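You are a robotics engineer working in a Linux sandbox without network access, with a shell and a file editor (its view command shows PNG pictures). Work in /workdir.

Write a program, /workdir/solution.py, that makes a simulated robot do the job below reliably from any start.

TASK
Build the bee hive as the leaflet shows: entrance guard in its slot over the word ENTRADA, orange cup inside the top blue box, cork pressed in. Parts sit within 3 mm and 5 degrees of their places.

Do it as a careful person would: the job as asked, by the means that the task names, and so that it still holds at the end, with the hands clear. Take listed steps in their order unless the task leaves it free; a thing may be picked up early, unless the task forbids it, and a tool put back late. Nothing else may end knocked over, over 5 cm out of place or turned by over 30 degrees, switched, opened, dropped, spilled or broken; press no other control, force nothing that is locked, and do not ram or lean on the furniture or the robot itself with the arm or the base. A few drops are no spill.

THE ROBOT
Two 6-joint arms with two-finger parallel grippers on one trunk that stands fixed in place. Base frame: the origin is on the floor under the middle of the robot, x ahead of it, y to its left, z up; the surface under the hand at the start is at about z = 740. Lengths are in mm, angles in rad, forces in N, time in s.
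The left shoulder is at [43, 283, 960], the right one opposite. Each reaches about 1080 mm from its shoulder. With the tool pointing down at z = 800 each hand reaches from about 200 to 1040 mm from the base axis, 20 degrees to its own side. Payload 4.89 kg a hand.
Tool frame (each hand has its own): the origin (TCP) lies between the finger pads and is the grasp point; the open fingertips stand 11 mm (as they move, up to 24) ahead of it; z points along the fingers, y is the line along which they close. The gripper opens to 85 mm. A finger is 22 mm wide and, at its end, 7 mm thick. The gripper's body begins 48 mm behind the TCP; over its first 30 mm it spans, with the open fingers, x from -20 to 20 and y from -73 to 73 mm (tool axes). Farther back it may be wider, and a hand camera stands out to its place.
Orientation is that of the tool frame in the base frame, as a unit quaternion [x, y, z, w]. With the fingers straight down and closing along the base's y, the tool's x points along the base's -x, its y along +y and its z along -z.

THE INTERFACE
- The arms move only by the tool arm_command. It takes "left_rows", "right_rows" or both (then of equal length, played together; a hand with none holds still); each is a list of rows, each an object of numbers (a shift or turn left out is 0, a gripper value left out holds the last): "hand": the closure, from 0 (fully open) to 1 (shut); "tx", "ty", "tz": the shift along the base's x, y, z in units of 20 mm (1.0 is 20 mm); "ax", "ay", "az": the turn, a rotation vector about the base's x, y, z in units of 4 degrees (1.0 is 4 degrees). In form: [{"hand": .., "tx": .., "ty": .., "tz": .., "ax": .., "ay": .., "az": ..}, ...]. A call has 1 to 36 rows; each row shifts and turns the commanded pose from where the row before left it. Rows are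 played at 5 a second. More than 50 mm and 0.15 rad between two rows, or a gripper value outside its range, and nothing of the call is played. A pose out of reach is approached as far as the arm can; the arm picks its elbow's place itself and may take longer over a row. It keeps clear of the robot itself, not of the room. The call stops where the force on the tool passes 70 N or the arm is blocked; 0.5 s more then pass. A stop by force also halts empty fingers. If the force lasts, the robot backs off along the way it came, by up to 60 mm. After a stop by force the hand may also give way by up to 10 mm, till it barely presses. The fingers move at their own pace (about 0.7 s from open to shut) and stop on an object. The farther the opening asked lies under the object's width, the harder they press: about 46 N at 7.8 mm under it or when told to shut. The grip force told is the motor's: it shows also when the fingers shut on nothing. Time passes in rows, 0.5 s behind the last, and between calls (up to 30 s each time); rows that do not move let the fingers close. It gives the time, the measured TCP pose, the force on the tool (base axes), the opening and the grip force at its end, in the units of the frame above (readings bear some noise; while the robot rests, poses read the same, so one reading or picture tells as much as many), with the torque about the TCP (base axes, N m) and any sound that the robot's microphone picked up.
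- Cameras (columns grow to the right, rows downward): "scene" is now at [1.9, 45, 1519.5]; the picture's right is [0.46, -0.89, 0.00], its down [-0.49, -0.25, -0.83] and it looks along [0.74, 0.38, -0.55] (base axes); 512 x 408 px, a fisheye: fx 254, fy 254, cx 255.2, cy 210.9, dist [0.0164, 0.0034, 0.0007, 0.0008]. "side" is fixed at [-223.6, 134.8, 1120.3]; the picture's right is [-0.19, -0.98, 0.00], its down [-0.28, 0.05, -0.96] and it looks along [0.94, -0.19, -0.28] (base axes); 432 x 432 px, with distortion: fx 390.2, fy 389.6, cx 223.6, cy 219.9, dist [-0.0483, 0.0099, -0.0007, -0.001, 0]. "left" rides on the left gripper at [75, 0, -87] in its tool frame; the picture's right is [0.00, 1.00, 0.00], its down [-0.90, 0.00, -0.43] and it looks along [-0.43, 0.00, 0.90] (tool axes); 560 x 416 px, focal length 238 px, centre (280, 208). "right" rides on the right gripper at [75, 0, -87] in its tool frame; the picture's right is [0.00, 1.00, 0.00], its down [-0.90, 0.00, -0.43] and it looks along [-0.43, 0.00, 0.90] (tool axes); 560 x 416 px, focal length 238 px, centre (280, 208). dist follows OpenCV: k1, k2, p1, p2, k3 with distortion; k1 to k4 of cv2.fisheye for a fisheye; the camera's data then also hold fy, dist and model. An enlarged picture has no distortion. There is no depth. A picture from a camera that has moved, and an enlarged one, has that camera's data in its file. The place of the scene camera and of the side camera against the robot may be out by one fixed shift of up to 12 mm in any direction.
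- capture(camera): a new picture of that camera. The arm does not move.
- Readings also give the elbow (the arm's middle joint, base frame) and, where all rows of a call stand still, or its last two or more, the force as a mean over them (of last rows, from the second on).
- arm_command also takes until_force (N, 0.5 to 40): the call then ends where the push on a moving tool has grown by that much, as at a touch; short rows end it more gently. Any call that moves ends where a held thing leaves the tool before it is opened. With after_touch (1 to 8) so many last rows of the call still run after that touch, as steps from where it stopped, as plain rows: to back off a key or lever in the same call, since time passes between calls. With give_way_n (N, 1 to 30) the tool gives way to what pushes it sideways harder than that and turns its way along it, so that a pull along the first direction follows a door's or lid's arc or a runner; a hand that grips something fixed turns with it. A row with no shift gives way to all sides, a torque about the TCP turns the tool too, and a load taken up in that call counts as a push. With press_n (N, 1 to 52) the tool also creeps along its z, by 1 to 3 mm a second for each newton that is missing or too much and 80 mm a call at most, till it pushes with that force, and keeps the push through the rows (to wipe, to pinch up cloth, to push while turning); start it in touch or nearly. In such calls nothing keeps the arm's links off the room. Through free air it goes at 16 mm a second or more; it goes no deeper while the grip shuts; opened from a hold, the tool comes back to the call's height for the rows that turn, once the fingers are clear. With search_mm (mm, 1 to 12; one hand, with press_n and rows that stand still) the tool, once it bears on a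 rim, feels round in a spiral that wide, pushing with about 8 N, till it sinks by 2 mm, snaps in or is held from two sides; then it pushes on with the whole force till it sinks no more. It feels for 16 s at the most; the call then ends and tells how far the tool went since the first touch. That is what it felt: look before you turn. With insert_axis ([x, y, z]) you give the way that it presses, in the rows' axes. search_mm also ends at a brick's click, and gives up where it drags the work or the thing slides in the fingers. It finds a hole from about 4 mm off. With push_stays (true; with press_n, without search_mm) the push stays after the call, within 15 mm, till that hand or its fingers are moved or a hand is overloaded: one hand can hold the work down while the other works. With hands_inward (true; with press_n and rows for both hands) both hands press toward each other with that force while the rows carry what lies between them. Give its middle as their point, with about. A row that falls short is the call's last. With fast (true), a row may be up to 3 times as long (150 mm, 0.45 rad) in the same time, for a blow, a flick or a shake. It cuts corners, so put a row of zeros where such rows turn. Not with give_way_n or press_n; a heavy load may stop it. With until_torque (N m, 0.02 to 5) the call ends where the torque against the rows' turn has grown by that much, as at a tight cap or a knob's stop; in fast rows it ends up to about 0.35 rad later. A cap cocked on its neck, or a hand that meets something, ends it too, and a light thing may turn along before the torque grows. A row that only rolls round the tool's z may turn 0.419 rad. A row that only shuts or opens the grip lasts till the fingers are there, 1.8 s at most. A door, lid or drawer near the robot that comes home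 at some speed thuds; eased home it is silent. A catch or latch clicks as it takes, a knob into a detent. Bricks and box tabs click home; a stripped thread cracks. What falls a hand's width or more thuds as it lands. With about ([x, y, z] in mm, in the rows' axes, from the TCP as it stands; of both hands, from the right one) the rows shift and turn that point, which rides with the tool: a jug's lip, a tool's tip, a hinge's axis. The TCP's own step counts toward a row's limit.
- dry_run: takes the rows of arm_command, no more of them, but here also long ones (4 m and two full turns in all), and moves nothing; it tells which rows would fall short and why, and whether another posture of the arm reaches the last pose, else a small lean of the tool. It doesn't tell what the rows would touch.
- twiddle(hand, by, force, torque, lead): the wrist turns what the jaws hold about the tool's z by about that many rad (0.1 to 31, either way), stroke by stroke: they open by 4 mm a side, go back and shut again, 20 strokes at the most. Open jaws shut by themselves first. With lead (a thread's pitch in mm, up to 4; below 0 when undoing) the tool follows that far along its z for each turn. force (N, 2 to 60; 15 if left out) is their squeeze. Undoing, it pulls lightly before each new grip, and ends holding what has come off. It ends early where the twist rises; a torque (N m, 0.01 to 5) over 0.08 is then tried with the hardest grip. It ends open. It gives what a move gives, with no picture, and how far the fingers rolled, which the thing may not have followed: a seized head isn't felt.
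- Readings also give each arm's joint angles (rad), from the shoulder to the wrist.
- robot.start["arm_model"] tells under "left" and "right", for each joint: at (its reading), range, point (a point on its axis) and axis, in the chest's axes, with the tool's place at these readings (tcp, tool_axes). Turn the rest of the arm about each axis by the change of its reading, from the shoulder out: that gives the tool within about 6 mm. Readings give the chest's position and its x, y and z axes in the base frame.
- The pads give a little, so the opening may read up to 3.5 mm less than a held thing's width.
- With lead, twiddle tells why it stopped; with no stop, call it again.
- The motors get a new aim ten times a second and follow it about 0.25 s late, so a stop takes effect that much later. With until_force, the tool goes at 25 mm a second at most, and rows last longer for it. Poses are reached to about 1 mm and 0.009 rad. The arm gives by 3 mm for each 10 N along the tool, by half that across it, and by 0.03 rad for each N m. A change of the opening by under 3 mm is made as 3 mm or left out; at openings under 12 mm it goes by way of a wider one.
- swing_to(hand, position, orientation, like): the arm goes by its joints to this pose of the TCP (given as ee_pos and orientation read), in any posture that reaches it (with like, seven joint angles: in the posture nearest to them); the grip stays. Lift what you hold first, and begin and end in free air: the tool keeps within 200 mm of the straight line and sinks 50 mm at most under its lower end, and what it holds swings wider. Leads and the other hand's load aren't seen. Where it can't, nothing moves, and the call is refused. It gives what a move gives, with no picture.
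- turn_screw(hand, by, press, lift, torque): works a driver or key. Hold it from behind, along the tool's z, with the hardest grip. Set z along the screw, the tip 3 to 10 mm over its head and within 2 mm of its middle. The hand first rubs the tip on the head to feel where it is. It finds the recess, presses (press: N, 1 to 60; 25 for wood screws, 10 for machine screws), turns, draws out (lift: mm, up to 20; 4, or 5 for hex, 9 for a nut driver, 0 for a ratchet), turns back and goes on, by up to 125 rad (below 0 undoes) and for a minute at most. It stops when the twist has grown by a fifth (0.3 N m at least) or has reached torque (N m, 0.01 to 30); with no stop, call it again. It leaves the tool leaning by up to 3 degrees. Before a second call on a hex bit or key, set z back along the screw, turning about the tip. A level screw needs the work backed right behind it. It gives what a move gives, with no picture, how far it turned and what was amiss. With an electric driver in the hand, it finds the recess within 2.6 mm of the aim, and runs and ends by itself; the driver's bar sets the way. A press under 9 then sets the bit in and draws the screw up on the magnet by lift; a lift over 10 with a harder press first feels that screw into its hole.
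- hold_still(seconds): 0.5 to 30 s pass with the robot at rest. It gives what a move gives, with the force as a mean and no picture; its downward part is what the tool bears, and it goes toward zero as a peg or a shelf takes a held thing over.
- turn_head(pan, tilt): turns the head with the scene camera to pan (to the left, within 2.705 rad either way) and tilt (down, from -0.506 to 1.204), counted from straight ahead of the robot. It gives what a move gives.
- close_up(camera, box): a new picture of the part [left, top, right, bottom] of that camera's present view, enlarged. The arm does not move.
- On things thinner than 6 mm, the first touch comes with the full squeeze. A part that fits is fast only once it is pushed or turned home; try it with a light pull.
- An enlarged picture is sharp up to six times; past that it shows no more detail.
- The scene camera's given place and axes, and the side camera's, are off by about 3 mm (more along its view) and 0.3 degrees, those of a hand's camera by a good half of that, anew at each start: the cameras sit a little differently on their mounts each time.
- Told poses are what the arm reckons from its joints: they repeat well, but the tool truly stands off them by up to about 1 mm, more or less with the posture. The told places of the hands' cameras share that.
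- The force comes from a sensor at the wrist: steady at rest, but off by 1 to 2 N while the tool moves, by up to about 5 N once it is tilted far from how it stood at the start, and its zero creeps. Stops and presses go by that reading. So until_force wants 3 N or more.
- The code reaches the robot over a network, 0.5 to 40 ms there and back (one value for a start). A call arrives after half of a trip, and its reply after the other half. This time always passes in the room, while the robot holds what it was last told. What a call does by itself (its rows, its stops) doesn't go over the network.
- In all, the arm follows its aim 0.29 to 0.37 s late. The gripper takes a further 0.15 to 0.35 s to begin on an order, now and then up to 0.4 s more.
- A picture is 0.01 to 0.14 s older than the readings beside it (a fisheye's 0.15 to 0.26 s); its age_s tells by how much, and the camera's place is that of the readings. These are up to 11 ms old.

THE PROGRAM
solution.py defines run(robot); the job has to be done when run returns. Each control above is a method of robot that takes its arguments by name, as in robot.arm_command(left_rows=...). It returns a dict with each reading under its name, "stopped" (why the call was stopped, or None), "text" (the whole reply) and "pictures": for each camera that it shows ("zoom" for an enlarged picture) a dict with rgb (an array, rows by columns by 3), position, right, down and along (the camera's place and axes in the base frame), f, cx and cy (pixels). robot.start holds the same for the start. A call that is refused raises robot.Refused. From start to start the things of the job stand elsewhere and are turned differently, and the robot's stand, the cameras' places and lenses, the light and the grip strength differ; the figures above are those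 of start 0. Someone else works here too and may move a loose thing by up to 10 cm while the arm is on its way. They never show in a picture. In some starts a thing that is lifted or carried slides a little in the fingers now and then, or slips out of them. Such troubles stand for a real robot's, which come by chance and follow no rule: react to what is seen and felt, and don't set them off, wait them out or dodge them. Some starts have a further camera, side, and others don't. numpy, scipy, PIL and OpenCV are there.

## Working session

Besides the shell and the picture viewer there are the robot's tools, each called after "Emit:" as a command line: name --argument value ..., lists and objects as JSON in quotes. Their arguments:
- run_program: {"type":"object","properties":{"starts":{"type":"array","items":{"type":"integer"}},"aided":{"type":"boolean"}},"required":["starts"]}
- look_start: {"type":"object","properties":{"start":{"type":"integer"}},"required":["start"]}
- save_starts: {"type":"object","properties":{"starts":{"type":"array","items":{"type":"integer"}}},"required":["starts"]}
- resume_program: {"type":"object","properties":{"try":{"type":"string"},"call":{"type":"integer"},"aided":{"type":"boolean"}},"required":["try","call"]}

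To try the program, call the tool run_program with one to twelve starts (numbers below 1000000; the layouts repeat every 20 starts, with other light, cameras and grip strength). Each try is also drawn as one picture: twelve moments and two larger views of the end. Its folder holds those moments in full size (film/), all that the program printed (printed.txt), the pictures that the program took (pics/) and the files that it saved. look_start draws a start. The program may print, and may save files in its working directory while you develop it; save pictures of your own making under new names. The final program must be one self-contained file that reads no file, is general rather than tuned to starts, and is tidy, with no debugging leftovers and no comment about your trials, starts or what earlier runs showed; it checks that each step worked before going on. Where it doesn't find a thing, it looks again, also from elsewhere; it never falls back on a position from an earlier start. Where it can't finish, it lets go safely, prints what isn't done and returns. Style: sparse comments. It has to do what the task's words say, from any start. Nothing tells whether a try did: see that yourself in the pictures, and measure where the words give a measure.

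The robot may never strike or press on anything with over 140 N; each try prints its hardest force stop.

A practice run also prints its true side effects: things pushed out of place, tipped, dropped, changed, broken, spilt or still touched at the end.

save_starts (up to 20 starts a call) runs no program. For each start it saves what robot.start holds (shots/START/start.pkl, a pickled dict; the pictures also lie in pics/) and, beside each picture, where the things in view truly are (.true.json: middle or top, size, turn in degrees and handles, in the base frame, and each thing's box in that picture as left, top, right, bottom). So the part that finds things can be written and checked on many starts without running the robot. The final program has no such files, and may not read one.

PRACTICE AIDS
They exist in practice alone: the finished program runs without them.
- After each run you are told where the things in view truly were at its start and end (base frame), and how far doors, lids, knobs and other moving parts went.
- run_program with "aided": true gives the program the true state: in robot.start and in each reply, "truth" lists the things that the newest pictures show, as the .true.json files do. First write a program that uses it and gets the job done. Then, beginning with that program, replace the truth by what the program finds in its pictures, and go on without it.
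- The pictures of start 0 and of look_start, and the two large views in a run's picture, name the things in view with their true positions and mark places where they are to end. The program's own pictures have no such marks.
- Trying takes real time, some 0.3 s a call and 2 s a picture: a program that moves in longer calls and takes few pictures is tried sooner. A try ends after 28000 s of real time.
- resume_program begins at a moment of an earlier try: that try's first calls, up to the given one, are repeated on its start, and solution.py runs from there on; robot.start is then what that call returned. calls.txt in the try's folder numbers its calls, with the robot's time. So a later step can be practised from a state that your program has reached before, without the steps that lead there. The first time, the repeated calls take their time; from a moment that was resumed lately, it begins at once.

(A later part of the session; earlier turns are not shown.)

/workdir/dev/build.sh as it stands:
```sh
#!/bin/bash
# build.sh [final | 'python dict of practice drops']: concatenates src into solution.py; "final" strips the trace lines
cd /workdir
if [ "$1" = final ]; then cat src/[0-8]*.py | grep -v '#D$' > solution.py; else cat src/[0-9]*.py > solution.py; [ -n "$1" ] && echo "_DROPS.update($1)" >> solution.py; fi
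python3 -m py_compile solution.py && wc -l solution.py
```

```bash
cd /workdir && cat src/70_plan.py
```

```text
# ---------------------------------------------------------------- grasps

class Grasp:
    """The tool in a part's frame, given by the point between the shut fingertips."""

    def __init__(self, tips, rotation, width, opening, squeeze, cost=0.0):
        self.pose = self.entry = frame(tips) @ rotation @ frame(-Z * fingertip(width))
        self.width, self.opening, self.squeeze, self.cost = width, opening, squeeze, cost


def corner_dip(tilt):
    return 11 * abs(math.sin(math.radians(tilt)))


def wall_grasps(shape):
    for quarter, flip, tilt in itertools.product(range(4), (0, 180), (0, -12, 12, -24, 24, -36, 36, -48, 48)):
        side = turn(Z, 90 * quarter)
        tips = carry(side, (0, -(OUTER + INNER) / 2, shape.height - 25 + corner_dip(tilt)))
        yield Grasp(tips, side @ turn(Z, flip) @ DOWN @ turn(Y, tilt), OUTER - INNER, 40, 0)


def floor_grasps(shape):
    """For a box that lies upside down: one finger in the hole of its floor, the other outside."""
    floor = next(solid for solid in shape.solids if solid.bore)
    for quarter, flip, tilt in itertools.product(range(4), (0, 180), (-40, -30, -20, 20, 30, 40)):
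        slope, side = math.radians(tilt), turn(Z, 90 * quarter)
        across = 11 / math.cos(slope) + floor.half[2] * abs(math.tan(slope))
        inside = math.sqrt(max(floor.bore ** 2 - across ** 2, 0))
        rotation = side @ turn(Y, tilt) @ turn(Z, flip)
        tips = carry(side, (0, (OUTER + inside) / 2, floor.half[2])) + 15 * rotation[:3, 2]
        yield Grasp(tips, rotation, OUTER - inside - 2, OUTER - inside + 12, 0, 1)


def slot_grasps():
    """For a blue box that lies upside down: one fingertip hooks aslant into a slot of its floor."""
    for side, flip in itertools.product((90, -90), (0, 180)):
        grasp = Grasp(carry(turn(Z, side), (0, 48.5, 10)), turn(Z, side) @ turn(X, 22) @ turn(Z, flip), 28, 36, 0, 1)
        grasp.entry = turn(Z, side) @ frame((0, 49.1, 10)) @ turn(X, 25) @ turn(Z, flip) @ frame(-Z * fingertip(36))
        yield grasp


def rim_grasps():
    """For a lid that lies upside down: one finger goes aslant under its rim and prises it up."""
    for end, flip in itertools.product(range(0, 360, 90), (0, 180)):
        grasp = Grasp(carry(turn(Z, end), (0, 49, 15.3)), turn(Z, end) @ turn(X, 90) @ turn(Z, flip), 15.4, 42, 0, 1)
        grasp.entry = turn(Z, end) @ frame((0, 44.5, 13.2)) @ turn(X, 58) @ turn(Z, flip) @ frame(-Z * fingertip(42))
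        yield grasp


def cleat_grasps():
    for x, flip, tilt in itertools.product((-44, 44), (90, -90), (0, -10, 10, -20, 20, -35, 35, -50, 50)):
        yield Grasp((x, 0, 24.5 + corner_dip(tilt)), turn(Z, flip) @ DOWN @ turn(Y, tilt), 16, 38, 0)


def round_grasps(height, past, width, squeeze):
    for yaw, tilt in itertools.product(range(0, 360, 15), (0, 15, 30, 45, 60, 90, 120, 135, 150, 180)):
        for sign in (1, -1) if 0 < tilt < 180 else (1,):
            rotation = turn(Z, yaw) @ DOWN @ turn(Y, sign * tilt)
            reach = past if tilt % 90 == 0 else past - 0.55 * corner_dip(min(tilt % 90, 45))
            yield Grasp(height * Z + reach * rotation[:3, 2], rotation, width, width + 15, squeeze)


def lying_grasps(shape, heights, past, width, squeeze):
    """For a round part that lies close to something: near one of its ends, or from end to end."""
    for yaw, sign in itertools.product(range(0, 360, 15), (1, -1)):
        rotation = turn(Z, yaw) @ DOWN @ turn(Y, sign * 90)
        tips = past * rotation[:3, 2]
        for height in heights:
            yield Grasp(height * Z + tips, rotation, width, width + 8, squeeze, 3)
        rotation = rotation @ turn(Z, 90)
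        for aside in (-4, 0, 4) if shape is CORK else (0,):
            yield Grasp(shape.middle + tips + aside * rotation[:3, 0], rotation, shape.height - 0.6,
                        shape.height + 9, shape.height - width + squeeze, 3 + abs(aside) / 4)


def guard_grasps():
    for flip, tilt in itertools.product((90, -90), (-20, -10, 0, 10, 19, 28, 38, 50)):
        yield Grasp((0, -2.5, 30.5), turn(X, -tilt) @ turn(Z, flip) @ DOWN, 40, 56, 36, 0.8 * (flip > 0))
    for flip, tilt in itertools.product((90, -90), (-32, -42)):
        yield Grasp((0, 0.3 - corner_dip(90 + tilt), 33), turn(X, -tilt) @ turn(Z, flip) @ DOWN, 40, 54, 36, 2)
    yield from edge_grasps((70, 90, 110), (0,), 14, 3)
    for flip, roll in itertools.product((0, 180), np.arange(0, 360, 22.5)):
        rotation = turn(Y, roll) @ turn(Z, flip) @ DOWN
        yield Grasp(20 * Z - 12.5 * rotation[:3, 2], rotation, 4, 18, 0, 3)


def edge_grasps(tilts, shifts, play, cost):
    """By two edges of the guard's plate, whichever way up it is."""
    for flip, quarter, tilt, shift in itertools.product((90, -90), range(4), tilts, shifts):
        side = turn(Y, 90 * quarter)
        rotation, width = side @ turn(X, -tilt) @ turn(Z, flip) @ DOWN, 44 if quarter % 2 else 40
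        yield Grasp(22 * Z + shift * side[:3, 2] + 4 * rotation[:3, 2], rotation, width, width + play, width - 4, cost)


def spout_grasps(clearance, opening, cost):
    ways = [(0, 45), (0, 60), *itertools.product(range(0, 360, 30), (0, 25))]
    for flip, (roll, tilt) in itertools.product((90, -90), ways):
        rotation = turn(Y, roll) @ turn(X, 90 - tilt) @ turn(Z, flip) @ DOWN
        dip = corner_dip(tilt)
        tips = 18 * Z + carry(turn(Y, roll), (0, -2 - clearance - dip, -0.6 * dip))
        yield Grasp(tips, rotation, 11, opening, 6, cost)


def fitting(shape, *families):
    """The grasps that keep the open gripper off the part itself."""
    def room(grasp):
        spheres = np.vstack([pads(grasp.opening), knuckles(grasp.opening), HOUSING, CAMERA])
        return own_solids(shape).gaps(moved(grasp.entry, spheres)).min()

    return [grasp for grasp in itertools.chain(*families) if room(grasp) > 2]


GRASPS = {shape: fitting(shape, wall_grasps(shape)) for shape in (YELLOW, GREEN, BLUE)}
GRASPS.update({LID: fitting(LID, cleat_grasps()), GUARD: fitting(GUARD, guard_grasps(), spout_grasps(4.6, 21, 2)),
               CUP: fitting(CUP, round_grasps(16, 7, 36, 33)), CORK: fitting(CORK, round_grasps(18.5, 6, 24, 16))})
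SPARE_GRASPS = {GUARD: fitting(GUARD, edge_grasps(range(-45, 136, 15), (0, 10, 17), 6, 5), spout_grasps(8, 17, 4)),
                CUP: fitting(CUP, lying_grasps(CUP, (3, 23), 7, 36, 33)),
                CORK: fitting(CORK, lying_grasps(CORK, (6, 12, 18.5, 25, 31), 6, 24, 16)),
                YELLOW: fitting(YELLOW, floor_grasps(YELLOW)), GREEN: fitting(GREEN, floor_grasps(GREEN)),
                BLUE: list(slot_grasps()), LID: list(rim_grasps())}


# ---------------------------------------------------------------- planning

LOOSE_HEIGHT = 62.0


@functools.cache
def body(opening):
    """The gripper's spheres with their safety margins, and the room that each would like beyond."""
    groups = ((pads(opening), 1, 6), (knuckles(opening), 3, 14), (HOUSING, 6, 25), (CAMERA, 6, 25))
    return (np.vstack([spheres + [0, 0, 0, margin] for spheres, margin, _ in groups]),
            np.concatenate([np.full(len(spheres), wish) for spheres, _, wish in groups]))


def laden(hand):
    """The spheres of a gripper and its load."""
    own = body(hand.opening)[0]
    return np.vstack([own, balls(carry(hand.hold, hand.load.shape.points[::2]), 3)]) if hand.load else own


def lean(pose):
    return angle_between(pose[:3, 2], -Z)


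class Plan:
    def __init__(self, cost, hand, grasp, goal, drop):
        self.cost, self.hand, self.grasp, self.goal, self.drop = cost, hand, grasp, goal, drop
        self.start = self.later = None

    @property
    def total(self):
        return self.cost + 2 * self.later


class Planner:
    """Judges poses and paths of a hand among the given things."""

    def __init__(self, world, placed):
        self.level, self.solids = world.level, Solids(placed)
        self.unknown, self.inland, self.known = Solids(world.posts), world.inland, {}

    def gaps(self, spheres):
        return np.minimum(self.solids.gaps(spheres), spheres[:, 2] - spheres[:, 3] - self.level)

    @staticmethod
    def spheres(hand, angles, own):
        pose, links = hand.arm.place(angles)
        return np.vstack([moved(pose, own), links + [0, 0, 0, 12]])

    def strain(self, hand, pose, opening):
        """How awkward a pose is; infinite where it is out of reach or touches something."""
        if lean(pose) > 62:
            return np.inf
        angles, spare = hand.arm.solve(pose)
        if spare < 3:
            return np.inf
        own, wish = body(opening)
        spheres = self.spheres(hand, angles, own)
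        gaps = self.gaps(spheres)
        if gaps.min() < 0:
            return np.inf
        cramped = 1 - min(1.0, (gaps[:len(own)] / wish).min(), gaps[len(own):].min() / 40)
        unknown = max(0.0, 1 - self.unknown.gaps(spheres, 30).min() / 30)
        swing, roll = angles[0], abs(angles[5])
        return (3 * cramped ** 2 + 3 * min(unknown, 2) ** 2 + 2 * max(0, 1 - spare / 60) ** 2 + (lean(pose) / 35) ** 2
                + (swing / 1.2) ** 2 + (roll / 3) ** 2 / 2 + max(0, 1 - (hand.arm.roll_limit - roll) / 0.5))

    def line(self, hand, a, b, own):
        """Gaps of each sphere at steps along a straight move, or None out of reach."""
        count = max(1, math.ceil(difference(a, b)[0] / 14))
        solved = [hand.arm.solve(between(a, b, k / count)) for k in range(count + 1)]
        if min(spare for _, spare in solved[1:]) < 2:
            return None
        return self.gaps(np.vstack([self.spheres(hand, angles, own) for angles, _ in solved])).reshape(count + 1, -1)

    def can_move(self, hand, a, b, opening):
        gaps = self.line(hand, a, b, body(opening)[0])
        return gaps is not None and gaps.min() >= 0

    def over(self, shape, pose, tool, opening):
        """A tool pose lifted till the fingers are clear of a part and of all loose things."""
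        height = max(carry(pose, shape.points)[:, 2].max() + 22, self.level + LOOSE_HEIGHT + 10)
        return shifted(tool, Z * max(0, height - carry(tool, pads(opening)[:, :3])[:, 2].min()))

    def way_out(self, hand, shape, pose, tool, opening):
        """Poses that lead the open fingers off a part and over it: straight up, or first back along the fingers."""
        part, fingers = Solids([(shape, pose)]), np.vstack([pads(opening), knuckles(opening)])
        for back in (0, 12, 24, 40):
            near = tool @ frame(-back * Z)
            over = self.over(shape, pose, near, opening)
            passed = np.vstack([moved(between(near, over, share), fingers) for share in np.linspace(0.05, 1, 20)])
            if (part.gaps(passed, 5).min() > 1.5 and self.can_move(hand, near, over, opening)
                    and self.can_move(hand, tool, near, opening)):
                return [near] * bool(back) + [over]
        return None

    def way_in(self, hand, thing, grasp):
        key = thing.pose.tobytes(), hand, grasp
            pose = thing.pose @ grasp.entry
            way = self.way_out(hand, thing.shape, thing.pose, pose, grasp.opening)
            self.known[key] = way and self.can_reach(hand, way[-1], grasp.opening) and [*way[::-1], pose]

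    def holds(self, hands, thing):
        """The hands and grasps that have room at a thing, with their costs."""
        key = thing.pose.tobytes()
            holds = []
            for grasps in GRASPS, SPARE_GRASPS:
                if all(cost > 3 for cost, _, _ in holds):
                    holds += [(grasp.cost + self.strain(hand, thing.pose @ grasp.entry, grasp.opening), hand, grasp)
                              for hand, grasp in itertools.product(hands, grasps.get(thing.shape, ()))]
            self.known[key] = [hold for hold in holds if hold[0] < np.inf]

    def transfer(self, hands, thing, goals, most_drop=0.0):
        """The best hand, grasp and goal for moving a thing."""
        options, known = [], {}
        for (cost, hand, grasp), goal in itertools.product(self.holds(hands, thing), goals):
            pose = goal @ grasp.pose
            key = hand, grasp.opening, np.rint(pose[:3] * [50, 50, 50, 2] + 0.01).astype(int).tobytes()
            if key not in known:
                known[key] = self.release(hand, pose, grasp, most_drop)
            if known[key][0] < np.inf:
                options.append(Plan(cost + known[key][0], hand, grasp, goal, known[key][1]))
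        for plan in sorted(options, key=lambda p: p.cost)[:200]:
            end = shifted(plan.goal, plan.drop * Z)
            way = self.way_in(plan.hand, thing, plan.grasp)
            if way and self.way_out(plan.hand, thing.shape, end, end @ plan.grasp.pose, plan.grasp.opening):
                plan.start = way[0]
                return plan
        return None

    def release(self, hand, pose, grasp, most_drop):
        """The lowest height over a pose, up to most_drop, at which the hand has room, with its strain."""
        if not most_drop:
            return self.strain(hand, pose, grasp.opening), 0.0
        strain = self.strain(hand, shifted(pose, (most_drop + 4) * Z), grasp.opening)
        for drop in np.arange(0, most_drop + 0.1) if strain < np.inf else ():
            if all(self.strain(hand, shifted(pose, drop * Z), w) < np.inf for w in (grasp.width, grasp.opening)):
                return strain + (drop / 16) ** 2, drop
        return np.inf, 0.0

    def drags(self, thing):
        """Shifts along which a part could slide into the open, the best first."""
        shape, found = thing.shape, []
        tight = min(self.solids.room_for(shape, shifted(thing.pose, 3 * Z)), 0.5) - 1
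        for yaw in range(0, 360, 15):
            for distance in range(8, 90, 8):
                shift = distance * turn(Z, yaw)[:3, 0]
                pose = shifted(thing.pose, shift + 3 * Z)
                if (self.solids.room_for(shape, pose) < tight or self.inland(pose[:3, 3]) < 50
                        or self.solids.sink(carry(pose, shape.points), self.level).min() > 28):
                    break
                rolling = np.linalg.norm(np.cross(pose[:3, 2], shift)) * shape.rolls(pose)
                room = self.solids.gaps(balls(thing.middle + shift + np.outer((15, 40), Z), 0), 55).sum()
                found.append((distance / 5 + 2 * max(0, rolling - 14) - room, shift))
        return [shift for _, shift in sorted(found, key=lambda f: f[0]) if np.linalg.norm(shift) > 15]

    def drag(self, hands, thing):
        """A hand, its pose with the shut fingertips on top of a part, and a shift that draws the part along."""
        sky = (thing.middle + 50 * Z)[None]
        top = sky[0] - Z * Solids([(thing.shape, thing.pose)]).sink(sky, self.level)[0]
        touches = []
        for hand, yaw, tilt, roll in itertools.product(hands, range(0, 360, 30), range(0, 61, 12), range(0, 360, 90)):
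            rotation = turn(Z, yaw) @ turn(Y, -tilt) @ turn(Z, roll) @ DOWN
            tip = np.r_[np.sign(rotation[2, :2].round(3)) * (-9, -5), fingertip(0)]
            pose = frame(top) @ rotation @ frame(-tip)
            touches.append((self.strain(hand, shifted(pose, 3 * Z), 0), hand, pose))
        touches = [(hand, pose) for strain, hand, pose in sorted(touches, key=lambda t: t[0])[:30]
                   if strain < np.inf and self.can_reach(hand, self.over(thing.shape, thing.pose, pose, 0), 0)]
        for shift, (hand, pose) in itertools.product(self.drags(thing)[:30], touches):
            low, high = shifted(pose, 3 * Z), self.over(thing.shape, thing.pose, pose, 0)
            corners = high, low, shifted(low, shift), shifted(high, shift)
            if all(self.can_move(hand, a, b, 0) for a, b in zip(corners, corners[1:])):
                return hand, pose, shift
        return None

    def leads(self, hand, a, b, own):
        """Whether a straight move is free, or at least comes no nearer to what it starts beside."""
        gaps = self.line(hand, a, b, own)
        return gaps is not None and (gaps >= np.minimum(gaps[0] - 1.5, 0)).all()

    def exits(self, hand, pose, own):
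        """Poses over this one that a straight move reaches, with the way's length."""
        inward = unit((hand.arm.root - pose[:3, 3]) * [1, 1, 0])
        found = [(0.0, pose)]
        for rise in (25, 55, 100, 160, 230, 310):
            for pull in (0, 0.25 * rise, 0.6 * rise, 1.2 * rise):
                via = shifted(pose, rise * Z + pull * inward)
                if self.leads(hand, pose, via, own):
                    found.append((rise + pull, via))
                    break
        return found

    def sidesteps(self, hand, pose, own):
        """Ways out of a narrow place: a little up, and then aside to where there is most room."""
        found, exits = [], self.exits(hand, pose, own)[:3]
        for (rise, up), yaw, distance in itertools.product(exits, range(0, 360, 15), (100, 190)):
            via = shifted(up, distance * turn(Z, yaw)[:3, 0])
            angles, spare = hand.arm.solve(via)
            if spare > 2 and self.is_free(hand, [angles], own, 4, False) and self.leads(hand, up, via, own):
                room = self.solids.gaps(self.spheres(hand, angles, own), 40).min() + min(spare, 80) / 2
                found.append((rise / 5 + distance / 20 - room, [pose, up, via] if rise else [pose, via]))
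        return [way for _, way in sorted(found, key=lambda f: f[0])[:2]]

    def sweep(self, hand, start, goal, own):
        """Legs that lead up from start, over by the joints and down to goal."""
        pairs = sorted(itertools.product(self.exits(hand, start, own), self.exits(hand, goal, own)),
                       key=lambda pair: pair[0][0] + pair[1][0])
        for wary, room in ((True, 14), (True, 4), (False, 4)):
            for (out, a), (back, b) in pairs:
                first, last = hand.arm.solve(a)[0], hand.arm.solve(b)[0]
                count = max(1, math.ceil(np.abs((last - first) * [1000, 900, 700, 350, 350, 150]).max() / 20))
                path = np.linspace(first, last, count + 1)
                if all(self.is_free(hand, path[k::4], own, room, wary) for k in range(min(4, len(path)))):
                    over = [hand.arm.place(angles)[0] for angles in path[2:-1:2]] + [b]
                    return [[a]] * bool(out) + [over] + [[goal]] * bool(back)
        return None

    def route(self, hand, goal, start=None, own=None):
        """Legs of a free path, each a list of poses; high enough to pass over any loose part."""
        start, own = (hand.pose, laden(hand)) if start is None else (start, own)
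        legs = self.sweep(hand, start, goal, own)
        if legs is not None:
            return legs
        for out, back in itertools.product(*([[pose]] + self.sidesteps(hand, pose, own) for pose in (start, goal))):
            legs = len(out + back) > 2 and self.sweep(hand, out[-1], back[-1], own)
            if legs:
                return [[pose] for pose in out[1:]] + legs + [[pose] for pose in back[-2::-1]]
        return None

    def can_reach(self, hand, pose, opening):
        return self.route(hand, pose, hand.park, body(opening)[0]) is not None

    def lifts(self, hand, goal):
        """Ways that lead from low beside a high goal up and across to it."""
        own, ways = laden(hand), []
        sink = moved(goal, own)[:, 2].min() - self.level - LOOSE_HEIGHT - 10
        for yaw in range(0, 360, 30) if sink > 30 else ():
            free = []
            for distance in range(90, 250, 30):
                high = shifted(goal, distance * turn(Z, yaw)[:3, 0])
                low = shifted(high, -sink * Z)
                up = self.line(hand, high, low, own)
                if up is not None and up.min() > 14 and self.unknown.gaps(moved(low, own)).min() > 5:
                    across = self.line(hand, goal, high, own)
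                    free += [[low, high, goal]] * (across is not None and bool(across.min() > 4))
            ways += free[:3:2]
        return ways

    def hazard(self, hand, poses):
        """The harm that a fall could do along a path: more from high up, near the brink and behind the hive."""
        shape = hand.load.shape
        middles = [carry(pose @ hand.hold, shape.middle) for pose in poses]
        points = np.vstack([np.linspace(a, b, 1 + round(np.linalg.norm(b - a) / 5))[1:]
                            for a, b in zip(middles, middles[1:])])
        brink = np.maximum(0, (270 if shape.round else 150) - np.array([self.inland(point) for point in points])) / 60
        behind = np.maximum(0, points[:, 0] - middles[-1][0]) / 40
        return ((points[:, 2] - self.level) / 100) ** 2 @ (1 + brink + behind)

    def delivery(self, hand, goal):
        """The poses by way of which a load comes to a goal most safely."""
        routes = [(way, self.route(hand, way[0])) for way in [[goal], *self.lifts(hand, goal)]]
        ways = [(self.hazard(hand, [hand.pose, *itertools.chain(*legs), *way[1:]]), way) for way, legs in routes if legs]
        return min(ways, key=lambda way: way[0])[1] if ways else [goal]

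    def is_free(self, hand, path, own, room, wary):
        spheres = np.vstack([self.spheres(hand, angles, own) for angles in path])
        return ((spheres[:, 2] - spheres[:, 3]).min() > self.level + LOOSE_HEIGHT - 2
                and self.solids.gaps(spheres, room + 1).min() > room
                and not (wary and self.unknown.gaps(spheres, room + 1).min() < room))

    def vantages(self, hands, thing, others, rotations=None, distances=(1.0,)):
        """Poses from which a hand camera sees a thing well, the best first."""
        reach = 60 + 0.8 * thing.shape.radius
        found = []
        for hand in hands:
            spots = [(35, 0, reach * distance) for distance in distances]
            if hand.load:
                spots = itertools.product((20, 65, 110), (0, -70, 70, -130, 130), reach * np.array([0.75, 1.1, 1.5]))
            turns = rotations or [turn(Z, yaw) @ turn(Y, -tilt) @ DOWN
                                  for yaw in range(0, 360, 30) for tilt in (0, 20, 40)]
            for rotation, spot in itertools.product(turns, spots):
                pose = frame(thing.middle) @ frame(rotation=rotation[:3, :3]) @ frame(-np.array(spot))
                strain = self.strain(hand, pose, hand.opening)
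                solids = Solids(others + ([(hand.load.shape, pose @ hand.hold)] if hand.load else []))
                if strain == np.inf or (hand.load and self.gaps(balls(
                        carry(pose @ hand.hold, hand.load.shape.points), 20)).min() < 0):
                    continue
                view = hand.preview(pose)
                in_sight = view.edges(thing.shape, thing.pose, solids)[4]
                distance = np.linalg.norm(view.eye - thing.middle)
                turned = difference(pose, rotations[0])[1] if rotations else 0
                found.append((0.5 * strain + 6 * (1 - in_sight) + distance / 100 + turned / 30, hand, pose))
        return [(hand, pose) for _, hand, pose in sorted(found, key=lambda f: f[0])]
```

```bash
cd /workdir && cat src/90_debug.py && cat src/50_hand.py src/60_world.py
```

```text
import pickle as _pk, time as _time
_N, _VIEWS, _JOB = [0], [], []
_prepare = Job.prepare
Job.prepare = lambda self: (_JOB.append(self), _prepare(self))[1]
_T0 = _time.process_time()


def trace(*args, view=None, axes=None):
    out, fit = [], None
    for a in args:
        if isinstance(a, Fit):
            fit = a
            out.append(f"[{np.round(a.pose[:3, 3], 1).tolist()} yaw {heading(a.pose[:3, 0]):.1f} tilt {angle_between(a.pose[:3, 2], Z):.1f} e{a.edge:.2f} c{a.colour:.2f} s{a.in_sight:.2f} m{a.merit:.0f}" + (f" r{a.rails:.0f}]" if a.shape is YELLOW else "]"))
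        elif isinstance(a, Plan):
            g = a.grasp.pose
            out.append(f"[{a.hand.name} cost {a.cost:.1f} later {a.later} drop {a.drop} place lean {lean(a.goal @ g):.0f} cam {heading((a.goal @ g)[:3, 0]):.0f} at {np.round(a.goal[:3, 3]).tolist()}]")
            plan = a
        elif isinstance(a, np.ndarray) and a.shape == (4, 4):
            if fit is not None:
                R = np.eye(3) if axes is None else axes
                d = R.T @ (carry(fit.pose, fit.shape.middle) - carry(a, fit.shape.middle))
                w = R.T @ np.degrees(turn_vector(fit.pose[:3, :3] @ a[:3, :3].T))
                out.append(f"d{np.round(d, 1).tolist()} w{np.round(w, 1).tolist()}")
            else:
                out.append(f"from {np.round(a[:3, 3]).tolist()}" + (f" lean {lean(a @ plan.grasp.pose):.0f}" if args[0] == "plan" and args[2] else ""))
        elif isinstance(a, (np.ndarray, list)):
            out.append(str(np.round(np.array(a, float), 2).tolist()))
        elif isinstance(a, float):
            out.append(f"{a:.2f}")
        else:
            out.append(str(a))
    tag = ""
    if view is not None and fit is not None:
        v = view
        _VIEWS.append((args[0], fit.shape.name, dict(pose=v.pose, f=v.f, centre=v.centre, spheres=v.spheres, brown=v.brown, rgb=v.rgb, tool=getattr(v, "tool", None),
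                                                      world=[(t.pose, t.placed, t.lost, t.fallen) for t in _JOB[0].world.things] if _JOB else None), fit.pose))
    if view is not None and fit is not None and _SAVE:
        _N[0] += 1
        tag = f"#{_N[0]} "
        im = np.clip(view.image, 0, 255).astype(np.uint8)
        for u in view.edges(fit.shape, fit.pose, Solids([]))[1]:
            cv2.circle(im, tuple(int(k * 8) for k in u), 7, (255, 0, 255), -1, cv2.LINE_AA, 3)
        cv2.putText(im, f"{_N[0]} {args[0]} {args[1]}", (3, 30), 0, 0.5, (255, 255, 0), 1)
        cv2.imwrite(f"f{_N[0]:03d}.jpg", im[..., ::-1])
    line = f"{tag}" + " ".join(out)
    if _SAVE:
        with open("trace.txt", "a") as f:
            f.write(f"c{_CALLS[0]} {_time.process_time() - _T0:.0f}s {line}\n")
    elif _LOUD:
        print(line)


_SAVE, _LOUD, _CALLS = False, False, [0]
_run = run


class _Spy:
    def __init__(self, robot):
        self._r, self.start, self.Refused, self.log = robot, robot.start, robot.Refused, [("start", {}, robot.start)]

    def __getattr__(self, name):
        def call(**k):
            _CALLS[0] += 1
            r = getattr(self._r, name)(**k)
            self.log.append((name, k, r if len(self.log) < 14 else {a: b for a, b in r.items() if a != "pictures"}))
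            return r
        return call


def run(robot):
    global _SAVE
    _SAVE = True
    spy = _Spy(robot)
    try:
        _run(spy)
    finally:
        _pk.dump(spy.log, open("log.pkl", "wb"))
        _pk.dump(_VIEWS, open("views.pkl", "wb"))
        import resource
        trace("peak MB", resource.getrusage(0).ru_maxrss // 1024)


# practice only: let go of parts on purpose, to exercise the recovery
_DROPS = {}
_bring, _follow = Job.bring, Hand.follow


def _test_bring(self, hand, goal, *more):
    if "random" in _DROPS:
        rng = np.random.default_rng(int(self.robot.start["pictures"]["left"]["rgb"].sum()))
        share, high = _DROPS.pop("random")
        for s in (YELLOW, GUARD, GREEN, BLUE, CUP, LID, CORK):
            if rng.random() < share:
                _DROPS[s.name] = [float(rng.uniform(0.4, 2)) if rng.random() < high else -float(rng.uniform(0.2, 1))]
    left = _DROPS.get("scatter", {})
    if left.get(hand.load.shape.name):
        left[hand.load.shape.name] -= 1
        rng = np.random.default_rng(int(self.robot.start["pictures"]["left"]["rgb"].sum()) + _CALLS[0])
        planner, shape = self.planner(hand.load), hand.load.shape
        for _ in range(200):
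            spot = self.base.pose[:3, 3] + (rng.uniform(-110, 90), rng.uniform(-260, 260), 0)
            if "behind" in _DROPS:
                spot = self.base.pose[:3, 3] + (rng.uniform(88, 115), rng.uniform(-60, 60), 0)
            pose = goal @ hand.hold
            pose = shifted(pose, spot - carry(pose, shape.middle))
            pose = shifted(pose, Z * (self.world.level + rng.uniform(72, 100) - shape.lowest(pose)))
            tool = pose @ inverse(hand.hold)
            near = planner.solids.room_for(shape, shifted(pose, -65 * Z))
            if "behind" in _DROPS:
                tool = shifted(tool, Z * rng.uniform(0, 130))
                near = 0
            if (-8 < near < 20 and planner.solids.room_for(shape, pose) > 12 and planner.strain(hand, tool, hand.width + 5) < 8
                    and planner.route(hand, tool) is not None):
                self.travel(hand, tool)
                hand.set_opening(hand.width + 5)
                trace("DROP", shape.name, carry(pose, shape.middle))
                raise Trouble("let go on purpose")
    todo = _DROPS.get(hand.load.shape.name)
    if todo:
        where = todo.pop(0)
        poses = [hand.pose] + [p for way in [self.planner(hand.load).delivery(hand, goal)] for leg in self.planner(hand.load).route(hand, way[0]) + [way[1:]] for p in leg]
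        poses = [between(a, b, k / n) for a, b in zip(poses, poses[1:]) for n in [1 + int(difference(a, b)[0] / 15)] for k in range(1, n + 1)]
        hand.follow(poses[:max(1, round(len(poses) * (-where / 2 if where < 0 else 0.5 + where / 4)))])
        hand.set_opening(hand.width + 5)
        trace("DROP", hand.load.shape.name, where, carry(hand.pose @ hand.hold, hand.load.shape.middle))
        raise Trouble("let go on purpose")
    _bring(self, hand, goal, *more)


Job.bring = _test_bring
_attempt = Job.attempt


def _test_attempt(self, step):
    _attempt(self, step)
    if _DROPS and step is self.current and step.tries > 2 and getattr(step, "free", 0) < 8:
        step.free = getattr(step, "free", 0) + 1
        step.tries -= 1


Job.attempt = _test_attempt


_choose, _slots = Job.choose, SPARE_GRASPS[BLUE]


def _test_choose(self, step):
    thing, shape = step.thing, step.thing.shape
    if shape.name not in _DROPS.get("flip", []):
        return _choose(self, step)
    if thing.pose[2, 2] < -0.8:
        _DROPS["flip"].remove(shape.name)
        SPARE_GRASPS[BLUE] = _slots
        trace("FLIPPED", shape.name)
        step.tries, step.free = 1, 8
        return _choose(self, step)
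    step.tries = 1
    if shape is BLUE:
        SPARE_GRASPS[BLUE] = [g for g in floor_grasps(BLUE) if 25 < lean(turn(X, 180) @ g.pose) < 35]
    over = resting(shape, turn(X, 180))
    rests = [resting(shape, turn(X, 108))] if shape is LID else [over] if thing.pose[2, 2] < 0.5 else shape.sides[:3]
    now, start = self.planner(thing), thing.pose
    rng = np.random.default_rng(int(self.robot.start["pictures"]["left"]["rgb"].sum()))
    spots = self.free_spots(thing, min(now.holds(self.hands, thing), key=lambda h: h[0])[1])
    for spot in spots:
        for yaw in rng.permutation(24) * 15:
            for rest in rests:
                staged = frame(spot) @ turn(Z, yaw) @ rest
                plan = now.transfer(self.hands, thing, [staged @ t for t in shape.twins])
                if plan and plan.cost < 12:
                    ok = True
                    if shape is not LID and rest is not over:
                        thing.pose = staged
                        ok = now.transfer(self.hands, thing, [frame(spot) @ turn(Z, y) @ over for y in range(0, 360, 15)])
                        ok, thing.pose = ok and ok.cost < 12, start
                    if ok:
                        plan.later = 0
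                        return plan
    trace("CANNOT FLIP", shape.name)
    SPARE_GRASPS[BLUE] = _slots
    _DROPS["flip"].remove(shape.name)
    return _choose(self, step)


Job.choose = _test_choose


# ---------------------------------------------------------------- one hand

class Trouble(Exception):
    """A step went wrong in a way that calls for a fresh look."""


class Hand:
    def __init__(self, robot, readings, name):
        self.robot, self.readings, self.name = robot, readings, name
        self.arm = Arm(readings, name)
        self.lens = {key: value for key, value in readings["pictures"][name].items() if key != "rgb"}
        self.mount = inverse(self.pose) @ camera_pose(self.lens)
        self.correction = LEVEL
        self.park = frame((420, 470 if name == "left" else -470, 1090)) @ DOWN
        self.load = self.hold = self.width = None

    @property
    def pose(self):
        return frame(self.readings[self.name + "_ee_pos"],
                     Rotation.from_quat(self.readings[self.name + "_orientation"]).as_matrix())

    @property
    def force(self):
        return np.array(self.readings[self.name + "_ft_force"])

    @property
    def opening(self):
        return float(np.clip(self.readings[self.name + "_finger_gap"], 0, OPEN))

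    def grips(self, width):
        return width - 4 < self.opening < width + 2.5 and self.readings[self.name + "_grip_force"] > 4

    def command(self, rows, **options):
        """Plays rows; tells whether they ran to their end."""
        reply = self.robot.arm_command(**{self.name + "_rows": rows}, **options)
        self.readings.update(reply)
        self.readings["snapped"] |= "snap" in str(reply.get("heard"))
        if reply["stopped"] and "as much as was asked" not in reply["stopped"]: trace("STOP", self.name, reply["stopped"][:110], self.force, self.pose[:3, 3], reply["time"])  #D
        return not reply["stopped"]

    def follow(self, poses, step=40.0, **options):
        rows, at = [], self.pose
        for pose in poses:
            distance, angle = difference(at, pose)
            count = max(1, math.ceil(distance / step), math.ceil(angle / 7.5))
            change = np.r_[(pose[:3, 3] - at[:3, 3]) / 20, np.degrees(turn_vector(pose[:3, :3] @ at[:3, :3].T)) / 4]
            rows += [dict(zip(("tx", "ty", "tz", "ax", "ay", "az"), (change / count).tolist()))] * count
            at = pose
        return all(self.command(rows[k:k + 36], **options) for k in range(0, len(rows), 36))

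    def rise(self, height, step=12.0):
        return self.follow([shifted(self.pose, height * Z)], step)

    def set_opening(self, opening):
        self.command([{"hand": float(np.clip(1 - opening / OPEN, 0, 1))}] * 3)

    def let_go(self, opening):
        self.set_opening(opening)
        self.load = None

    def in_the_way(self, tool):
        return moved(tool, np.vstack([pads(self.opening), knuckles(self.opening), HOUSING[:11]]))

    def preview(self, tool):
        """The view that the camera would have, without its picture."""
        view = View(self.lens, spheres=self.in_the_way(tool))
        view.pose = tool @ self.mount @ self.correction
        return view

    def look(self, point=None, radius=None):
        """A picture, enlarged round a point if one is given, and the tool's pose for it."""
        if point is None:
            picture = self.robot.capture(camera=self.name)["pictures"][self.name]
        else:
            view = self.preview(self.pose)
            half = np.minimum(max(radius * view.scale(point), 40) * view.size / view.size[1], view.size / 2)
            middle = np.clip(view.project(point), half, view.size - half)
            box = [round(float(edge)) for edge in (*(middle - half), *(middle + half))]
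            picture = self.robot.close_up(camera=self.name, box=box)["pictures"]["zoom"]
        tool = camera_pose(picture) @ inverse(self.mount)
        view = View(picture, self.correction, self.in_the_way(tool))
        view.tool = tool
        if self.load:
            self.load.pose = tool @ self.hold
        return view


# ---------------------------------------------------------------- what stands where

class Thing:
    def __init__(self, shape):
        self.shape, self.pose = shape, None
        self.placed = self.lost = self.fallen = self.front_seen = False
        self.not_at, self.vetted, self.seen_by = [], LEVEL, None

    @property
    def middle(self):
        return carry(self.pose, self.shape.middle)


class World:
    def __init__(self):
        self.level = 740.0
        self.things = list(map(Thing, (YELLOW, GREEN, BLUE, BLUE, LID, BASE, LEAFLET, BLOCK, CUP, CORK, GUARD)))
        self.posts, self.ground, self.brink = [], np.zeros((0, 3)), np.zeros((0, 2))
        self.head_error = np.zeros(3)

    def all(self, shape):
        return [thing for thing in self.things if thing.shape is shape]

    def one(self, shape):
        return self.all(shape)[0]

    @property
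    def centre(self):
        """The middle of the work: the base, or the table ahead of the robot till the base is found."""
        base = self.one(BASE)
        return np.array([750.0, 0, self.level]) if base.pose is None else base.pose[:3, 3]

    def placed(self, *without):
        return [(t.shape, t.pose) for t in self.things if t.pose is not None and t not in without]

    def solids(self, *without):
        return Solids(self.placed(*without))

    def find(self, thing, views):
        """Searches pictures of the whole table for a thing."""
        if thing.shape is LEAFLET:
            thing.pose = find_leaflet(views, self.centre)
            return
        others = self.solids(thing)
        rise = 2 if self.head_error.any() else 5
        fits = [fit for view in views for fallen in {False, thing.fallen}
                for fit in search(view, thing.shape, others, self.level, self.centre, 640, rise, 2, fallen)
                if all(np.linalg.norm(fit.pose[:3, 3] - spot) > 30 for spot in thing.not_at)]
        fit = max(fits, key=lambda f: f.merit * f.colour, default=None)
        thing.front_seen = bool(fit) and fit.rails > 5
        trace("find", thing.shape.name, fit)  #D
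        thing.pose = fit and fit.pose

    def move_base(self, pose):
        """Takes a better measure of the base; the first one also shows the error of the head camera."""
        base = self.one(BASE)
        if not self.head_error.any():
            self.head_error = pose[:3, 3] - base.pose[:3, 3]
            for thing in self.things:
                if thing.pose is not None:
                    thing.pose = self.on_table(thing.shape, shifted(thing.pose, self.head_error))
        base.pose = pose

    def on_table(self, shape, pose):
        rest = max(shape.rests, key=lambda r: r[2, :3] @ pose[2, :3])
        return shifted(pose, Z * (self.level + rest[2, 3] - pose[2, 3]))

    def levelled(self, shape, pose):
        """A large part that seems to lie nearly upside down on the table, put exactly so."""
        exact = upright(shifted(pose, Z * (self.level + shape.height - pose[2, 3]))) @ turn(X, 180)
        distance, angle = difference(pose, exact)
        return exact if not shape.small and distance < 8 and angle < 5 else pose

    def slack(self, shape, pose):
        """How far off a pose may be: more where the thing does not simply lie on the table."""
        ups = [rest[2, :3] for rest in shape.rests] + [-Z] * (not shape.small)
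        tilt = min(angle_between(up, pose[2, :3]) for up in ups)
        flat = tilt < (6 if shape is CUP and shape.rolls(pose) else 2) and abs(shape.lowest(pose) - self.level) < 3.5
        return flat_slack(shape, pose, 0.8) if flat else FREE_SLACK / 2

    def inland(self, point):
        """How far a point is from the table's edge and from unknown things."""
        return np.linalg.norm(self.brink - point[:2], axis=1).min(initial=500)

    def map_table(self, views):
        """Notes where the table is free, and where something unknown stands on it."""
        cell = 10.0
        points = level_grid(np.r_[self.centre[:2], self.level], np.arange(-700, 701, cell))
        bare, seen = np.zeros((2, *points.shape[:2]), bool)
        for view in views:
            colours = sample(view.colours, view.project(points))
            bare |= view.in_frame(points) & (np.linalg.norm(colours[..., :2], axis=2) < 0.11) & (colours[..., 2] > -0.7)
            seen |= view.in_frame(points)
        known, solids = np.zeros_like(bare), self.solids()
        for row, line in zip(known, points):
            row[:] = solids.hide(line + Z, views[0].eye, 7.0)

        def morph(mask, operation, size):
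            disc = cv2.getStructuringElement(cv2.MORPH_ELLIPSE, (2 * round(size / cell / 2) + 1,) * 2)
            return cv2.morphologyEx(mask.astype(np.uint8), operation, disc) > 0

        free = morph(bare | known, cv2.MORPH_OPEN, 20)
        unknown = morph(morph(free, cv2.MORPH_CLOSE, 140) & seen & ~free, cv2.MORPH_OPEN, 20)
        self.posts = [(POST, frame(point)) for point in points[::2, ::2][unknown[::2, ::2]]]
        free = morph(free, cv2.MORPH_CLOSE, 20) & ~unknown
        self.brink = points[morph(free, cv2.MORPH_DILATE, 20) & ~free][:, :2]
        self.ground = points[::3, ::3][morph(free, cv2.MORPH_ERODE, 100)[::3, ::3]]
```

```bash
cd /workdir && cp -r src backup/src_036 && grep -n "Shape(" src/10_shapes.py | head -20 && dev/build.sh '{"flip":["lid"]}'
```

```text
111:    shape = Shape("base", 8, 31)
125:    shape = Shape(name, 8, height)
185:    shape = Shape("lid", 8, 40)
217:    shape = Shape("cup", 3, 26)
231:    shape = Shape("cork", 3, 28)
247:    shape = Shape("guard", 3, 44)
272:    shape = Shape("parts block", 7, 17)
284:    shape = Shape("leaflet", 16, 265)
296:POST = Shape("unknown thing", 1, 170)
2517 solution.py
```

Emit:
run_program --starts '[1003,1004,1006,1030]' --aided true

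```text
start 1003: the program ran to its end; ended at 569 s after 299 calls; force stops 0; side effects: none; picture: runs/036_start1003/film.png
truly, at the start (base frame, mm): entrance guard middle [679.0, 442.0, 753.0], turned 19.0 degrees; brood box middle [898.0, 226.0, 766.0], turned -14.0 degrees; upper brood box middle [934.0, -90.0, 766.0], turned 13.0 degrees; honey super middle [737.0, 253.0, 761.0], turned -173.0 degrees; honey super middle [749.0, -188.0, 761.0], turned 1.0 degrees; feeder cup middle [677.0, 386.0, 753.0], turned 27.0 degrees; hive lid middle [895.0, -364.0, 760.0], turned 165.0 degrees; vent cork middle [658.0, 91.0, 754.0], turned -8.0 degrees
truly, at the end (base frame, mm): entrance guard middle [761.0, 60.0, 799.0], turned -90.0 degrees; brood box middle [831.0, 59.0, 791.0], turned -90.0 degrees; upper brood box middle [834.0, 60.0, 836.0], turned 90.0 degrees; honey super middle [834.0, 60.0, 911.0], turned -90.0 degrees; honey super middle [834.0, 60.0, 876.0], turned 90.0 degrees; feeder cup middle [834.0, 60.0, 908.0], turned -33.0 degrees; hive lid middle [834.0, 60.0, 945.0], turned 90.0 degrees; vent cork middle [834.0, 60.0, 951.0], turned -22.0 degrees
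yellow box: in its place
guard: in its place
green box: in its place
blue box: in its place
blue box: in its place
cup: in its place
lid: something is in the way on the table
lid: in its place
cork: in its place

start 1004: the program ran to its end; ended at 3577 s after 807 calls; force stops 0; side effects: hive lid on the floor; picture: runs/036_start1004/film.png
truly, at the start (base frame, mm): entrance guard middle [781.0, 224.0, 753.0], turned 58.0 degrees; brood box middle [912.0, 34.0, 766.0], turned -91.0 degrees; upper brood box middle [907.0, -284.0, 766.0], turned 167.0 degrees; honey super middle [717.0, -1.0, 761.0], turned 10.0 degrees; honey super middle [734.0, -284.0, 761.0], turned -109.0 degrees; feeder cup middle [705.0, 152.0, 753.0], turned 66.0 degrees; hive lid middle [946.0, -482.0, 760.0], turned -26.0 degrees; vent cork middle [661.0, -167.0, 754.0], turned -6.0 degrees; feeder bottle middle [880.0, -745.0, 822.0], turned 180.0 degrees
truly, at the end (base frame, mm): entrance guard middle [762.0, -141.0, 799.0], turned -90.0 degrees; brood box middle [831.0, -140.0, 791.0], turned -90.0 degrees; upper brood box middle [834.0, -141.0, 836.0], turned 90.0 degrees; honey super middle [835.0, -141.0, 911.0], turned -90.0 degrees; honey super middle [834.0, -141.0, 876.0], turned -90.0 degrees; feeder cup middle [835.0, -142.0, 908.0], turned 80.0 degrees; hive lid middle [625.0, -416.0, 20.0], turned -116.0 degrees; vent cork middle [661.0, -167.0, 754.0], turned -6.0 degrees
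yellow box: in its place
guard: in its place
green box: in its place
blue box: in its place
blue box: in its place
cup: in its place
lid: something is in the way on the table
lid: it is nowhere to be seen
lid: it is nowhere to be seen
lid: it is nowhere to be seen
lid: it is nowhere to be seen
lid: it is nowhere to be seen
lid: it is nowhere to be seen
lid: it is nowhere to be seen
Stopped: the lid could not be put in its place
Not done: lid, cork

start 1006: the program ran to its end; ended at 589 s after 297 calls; force stops 0; side effects: none; picture: runs/036_start1006/film.png
truly, at the start (base frame, mm): entrance guard middle [606.0, 227.0, 753.0], turned -96.0 degrees; brood box middle [825.0, 81.0, 766.0], turned -79.0 degrees; upper brood box middle [800.0, -254.0, 766.0], turned -79.0 degrees; honey super middle [643.0, 69.0, 761.0], turned -95.0 degrees; honey super middle [606.0, -419.0, 761.0], turned 178.0 degrees; feeder cup middle [637.0, 304.0, 753.0], turned -61.0 degrees; hive lid middle [833.0, -428.0, 760.0], turned -171.0 degrees; vent cork middle [884.0, 222.0, 754.0], turned -120.0 degrees; parts block middle [785.0, 205.0, 748.0], turned -90.0 degrees; feeder bottle middle [780.0, -695.0, 822.0], turned -180.0 degrees; leaflet middle [1024.0, -90.0, 873.0], turned -90.0 degrees
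truly, at the end (base frame, mm): entrance guard middle [662.0, -90.0, 799.0], turned -90.0 degrees; brood box middle [731.0, -90.0, 791.0], turned -90.0 degrees; upper brood box middle [735.0, -90.0, 836.0], turned -90.0 degrees; honey super middle [735.0, -90.0, 876.0], turned -90.0 degrees; honey super middle [735.0, -90.0, 911.0], turned -90.0 degrees; feeder cup middle [735.0, -89.0, 908.0], turned -108.0 degrees; hive lid middle [735.0, -90.0, 945.0], turned 89.0 degrees; vent cork middle [735.0, -90.0, 951.0], turned -151.0 degrees
yellow box: in its place
guard: in its place
green box: in its place
blue box: in its place
blue box: in its place
cup: in its place
lid: something is in the way on the table
lid: in its place
cork: in its place

start 1030: the program ran to its end; ended at 648 s after 318 calls; force stops 0; side effects: none; picture: runs/036_start1030/film.png
truly, at the start (base frame, mm): entrance guard middle [858.0, -38.0, 753.0], turned 93.0 degrees; brood box middle [832.0, 129.0, 766.0], turned -94.0 degrees; upper brood box middle [777.0, -202.0, 766.0], turned -74.0 degrees; honey super middle [632.0, 171.0, 761.0], turned -68.0 degrees; honey super middle [598.0, -209.0, 761.0], turned 95.0 degrees; feeder cup middle [749.0, 347.0, 753.0], turned -96.0 degrees; hive lid middle [719.0, -386.0, 760.0], turned -47.0 degrees; vent cork middle [577.0, 299.0, 754.0], turned -114.0 degrees; parts block middle [785.0, 255.0, 748.0], turned -90.0 degrees; feeder bottle middle [780.0, -645.0, 822.0], turned -180.0 degrees
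truly, at the end (base frame, mm): entrance guard middle [662.0, -40.0, 799.0], turned -90.0 degrees; brood box middle [731.0, -40.0, 791.0], turned -90.0 degrees; upper brood box middle [736.0, -40.0, 836.0], turned -90.0 degrees; honey super middle [735.0, -39.0, 911.0], turned -90.0 degrees; honey super middle [736.0, -40.0, 876.0], turned 90.0 degrees; feeder cup middle [735.0, -39.0, 908.0], turned -142.0 degrees; hive lid middle [735.0, -39.0, 945.0], turned 90.0 degrees; vent cork middle [735.0, -39.0, 951.0], turned -145.0 degrees
yellow box: in its place
guard: in its place
green box: in its place
blue box: in its place
blue box: in its place
cup: in its place
lid: in its place
cork: in its place
```

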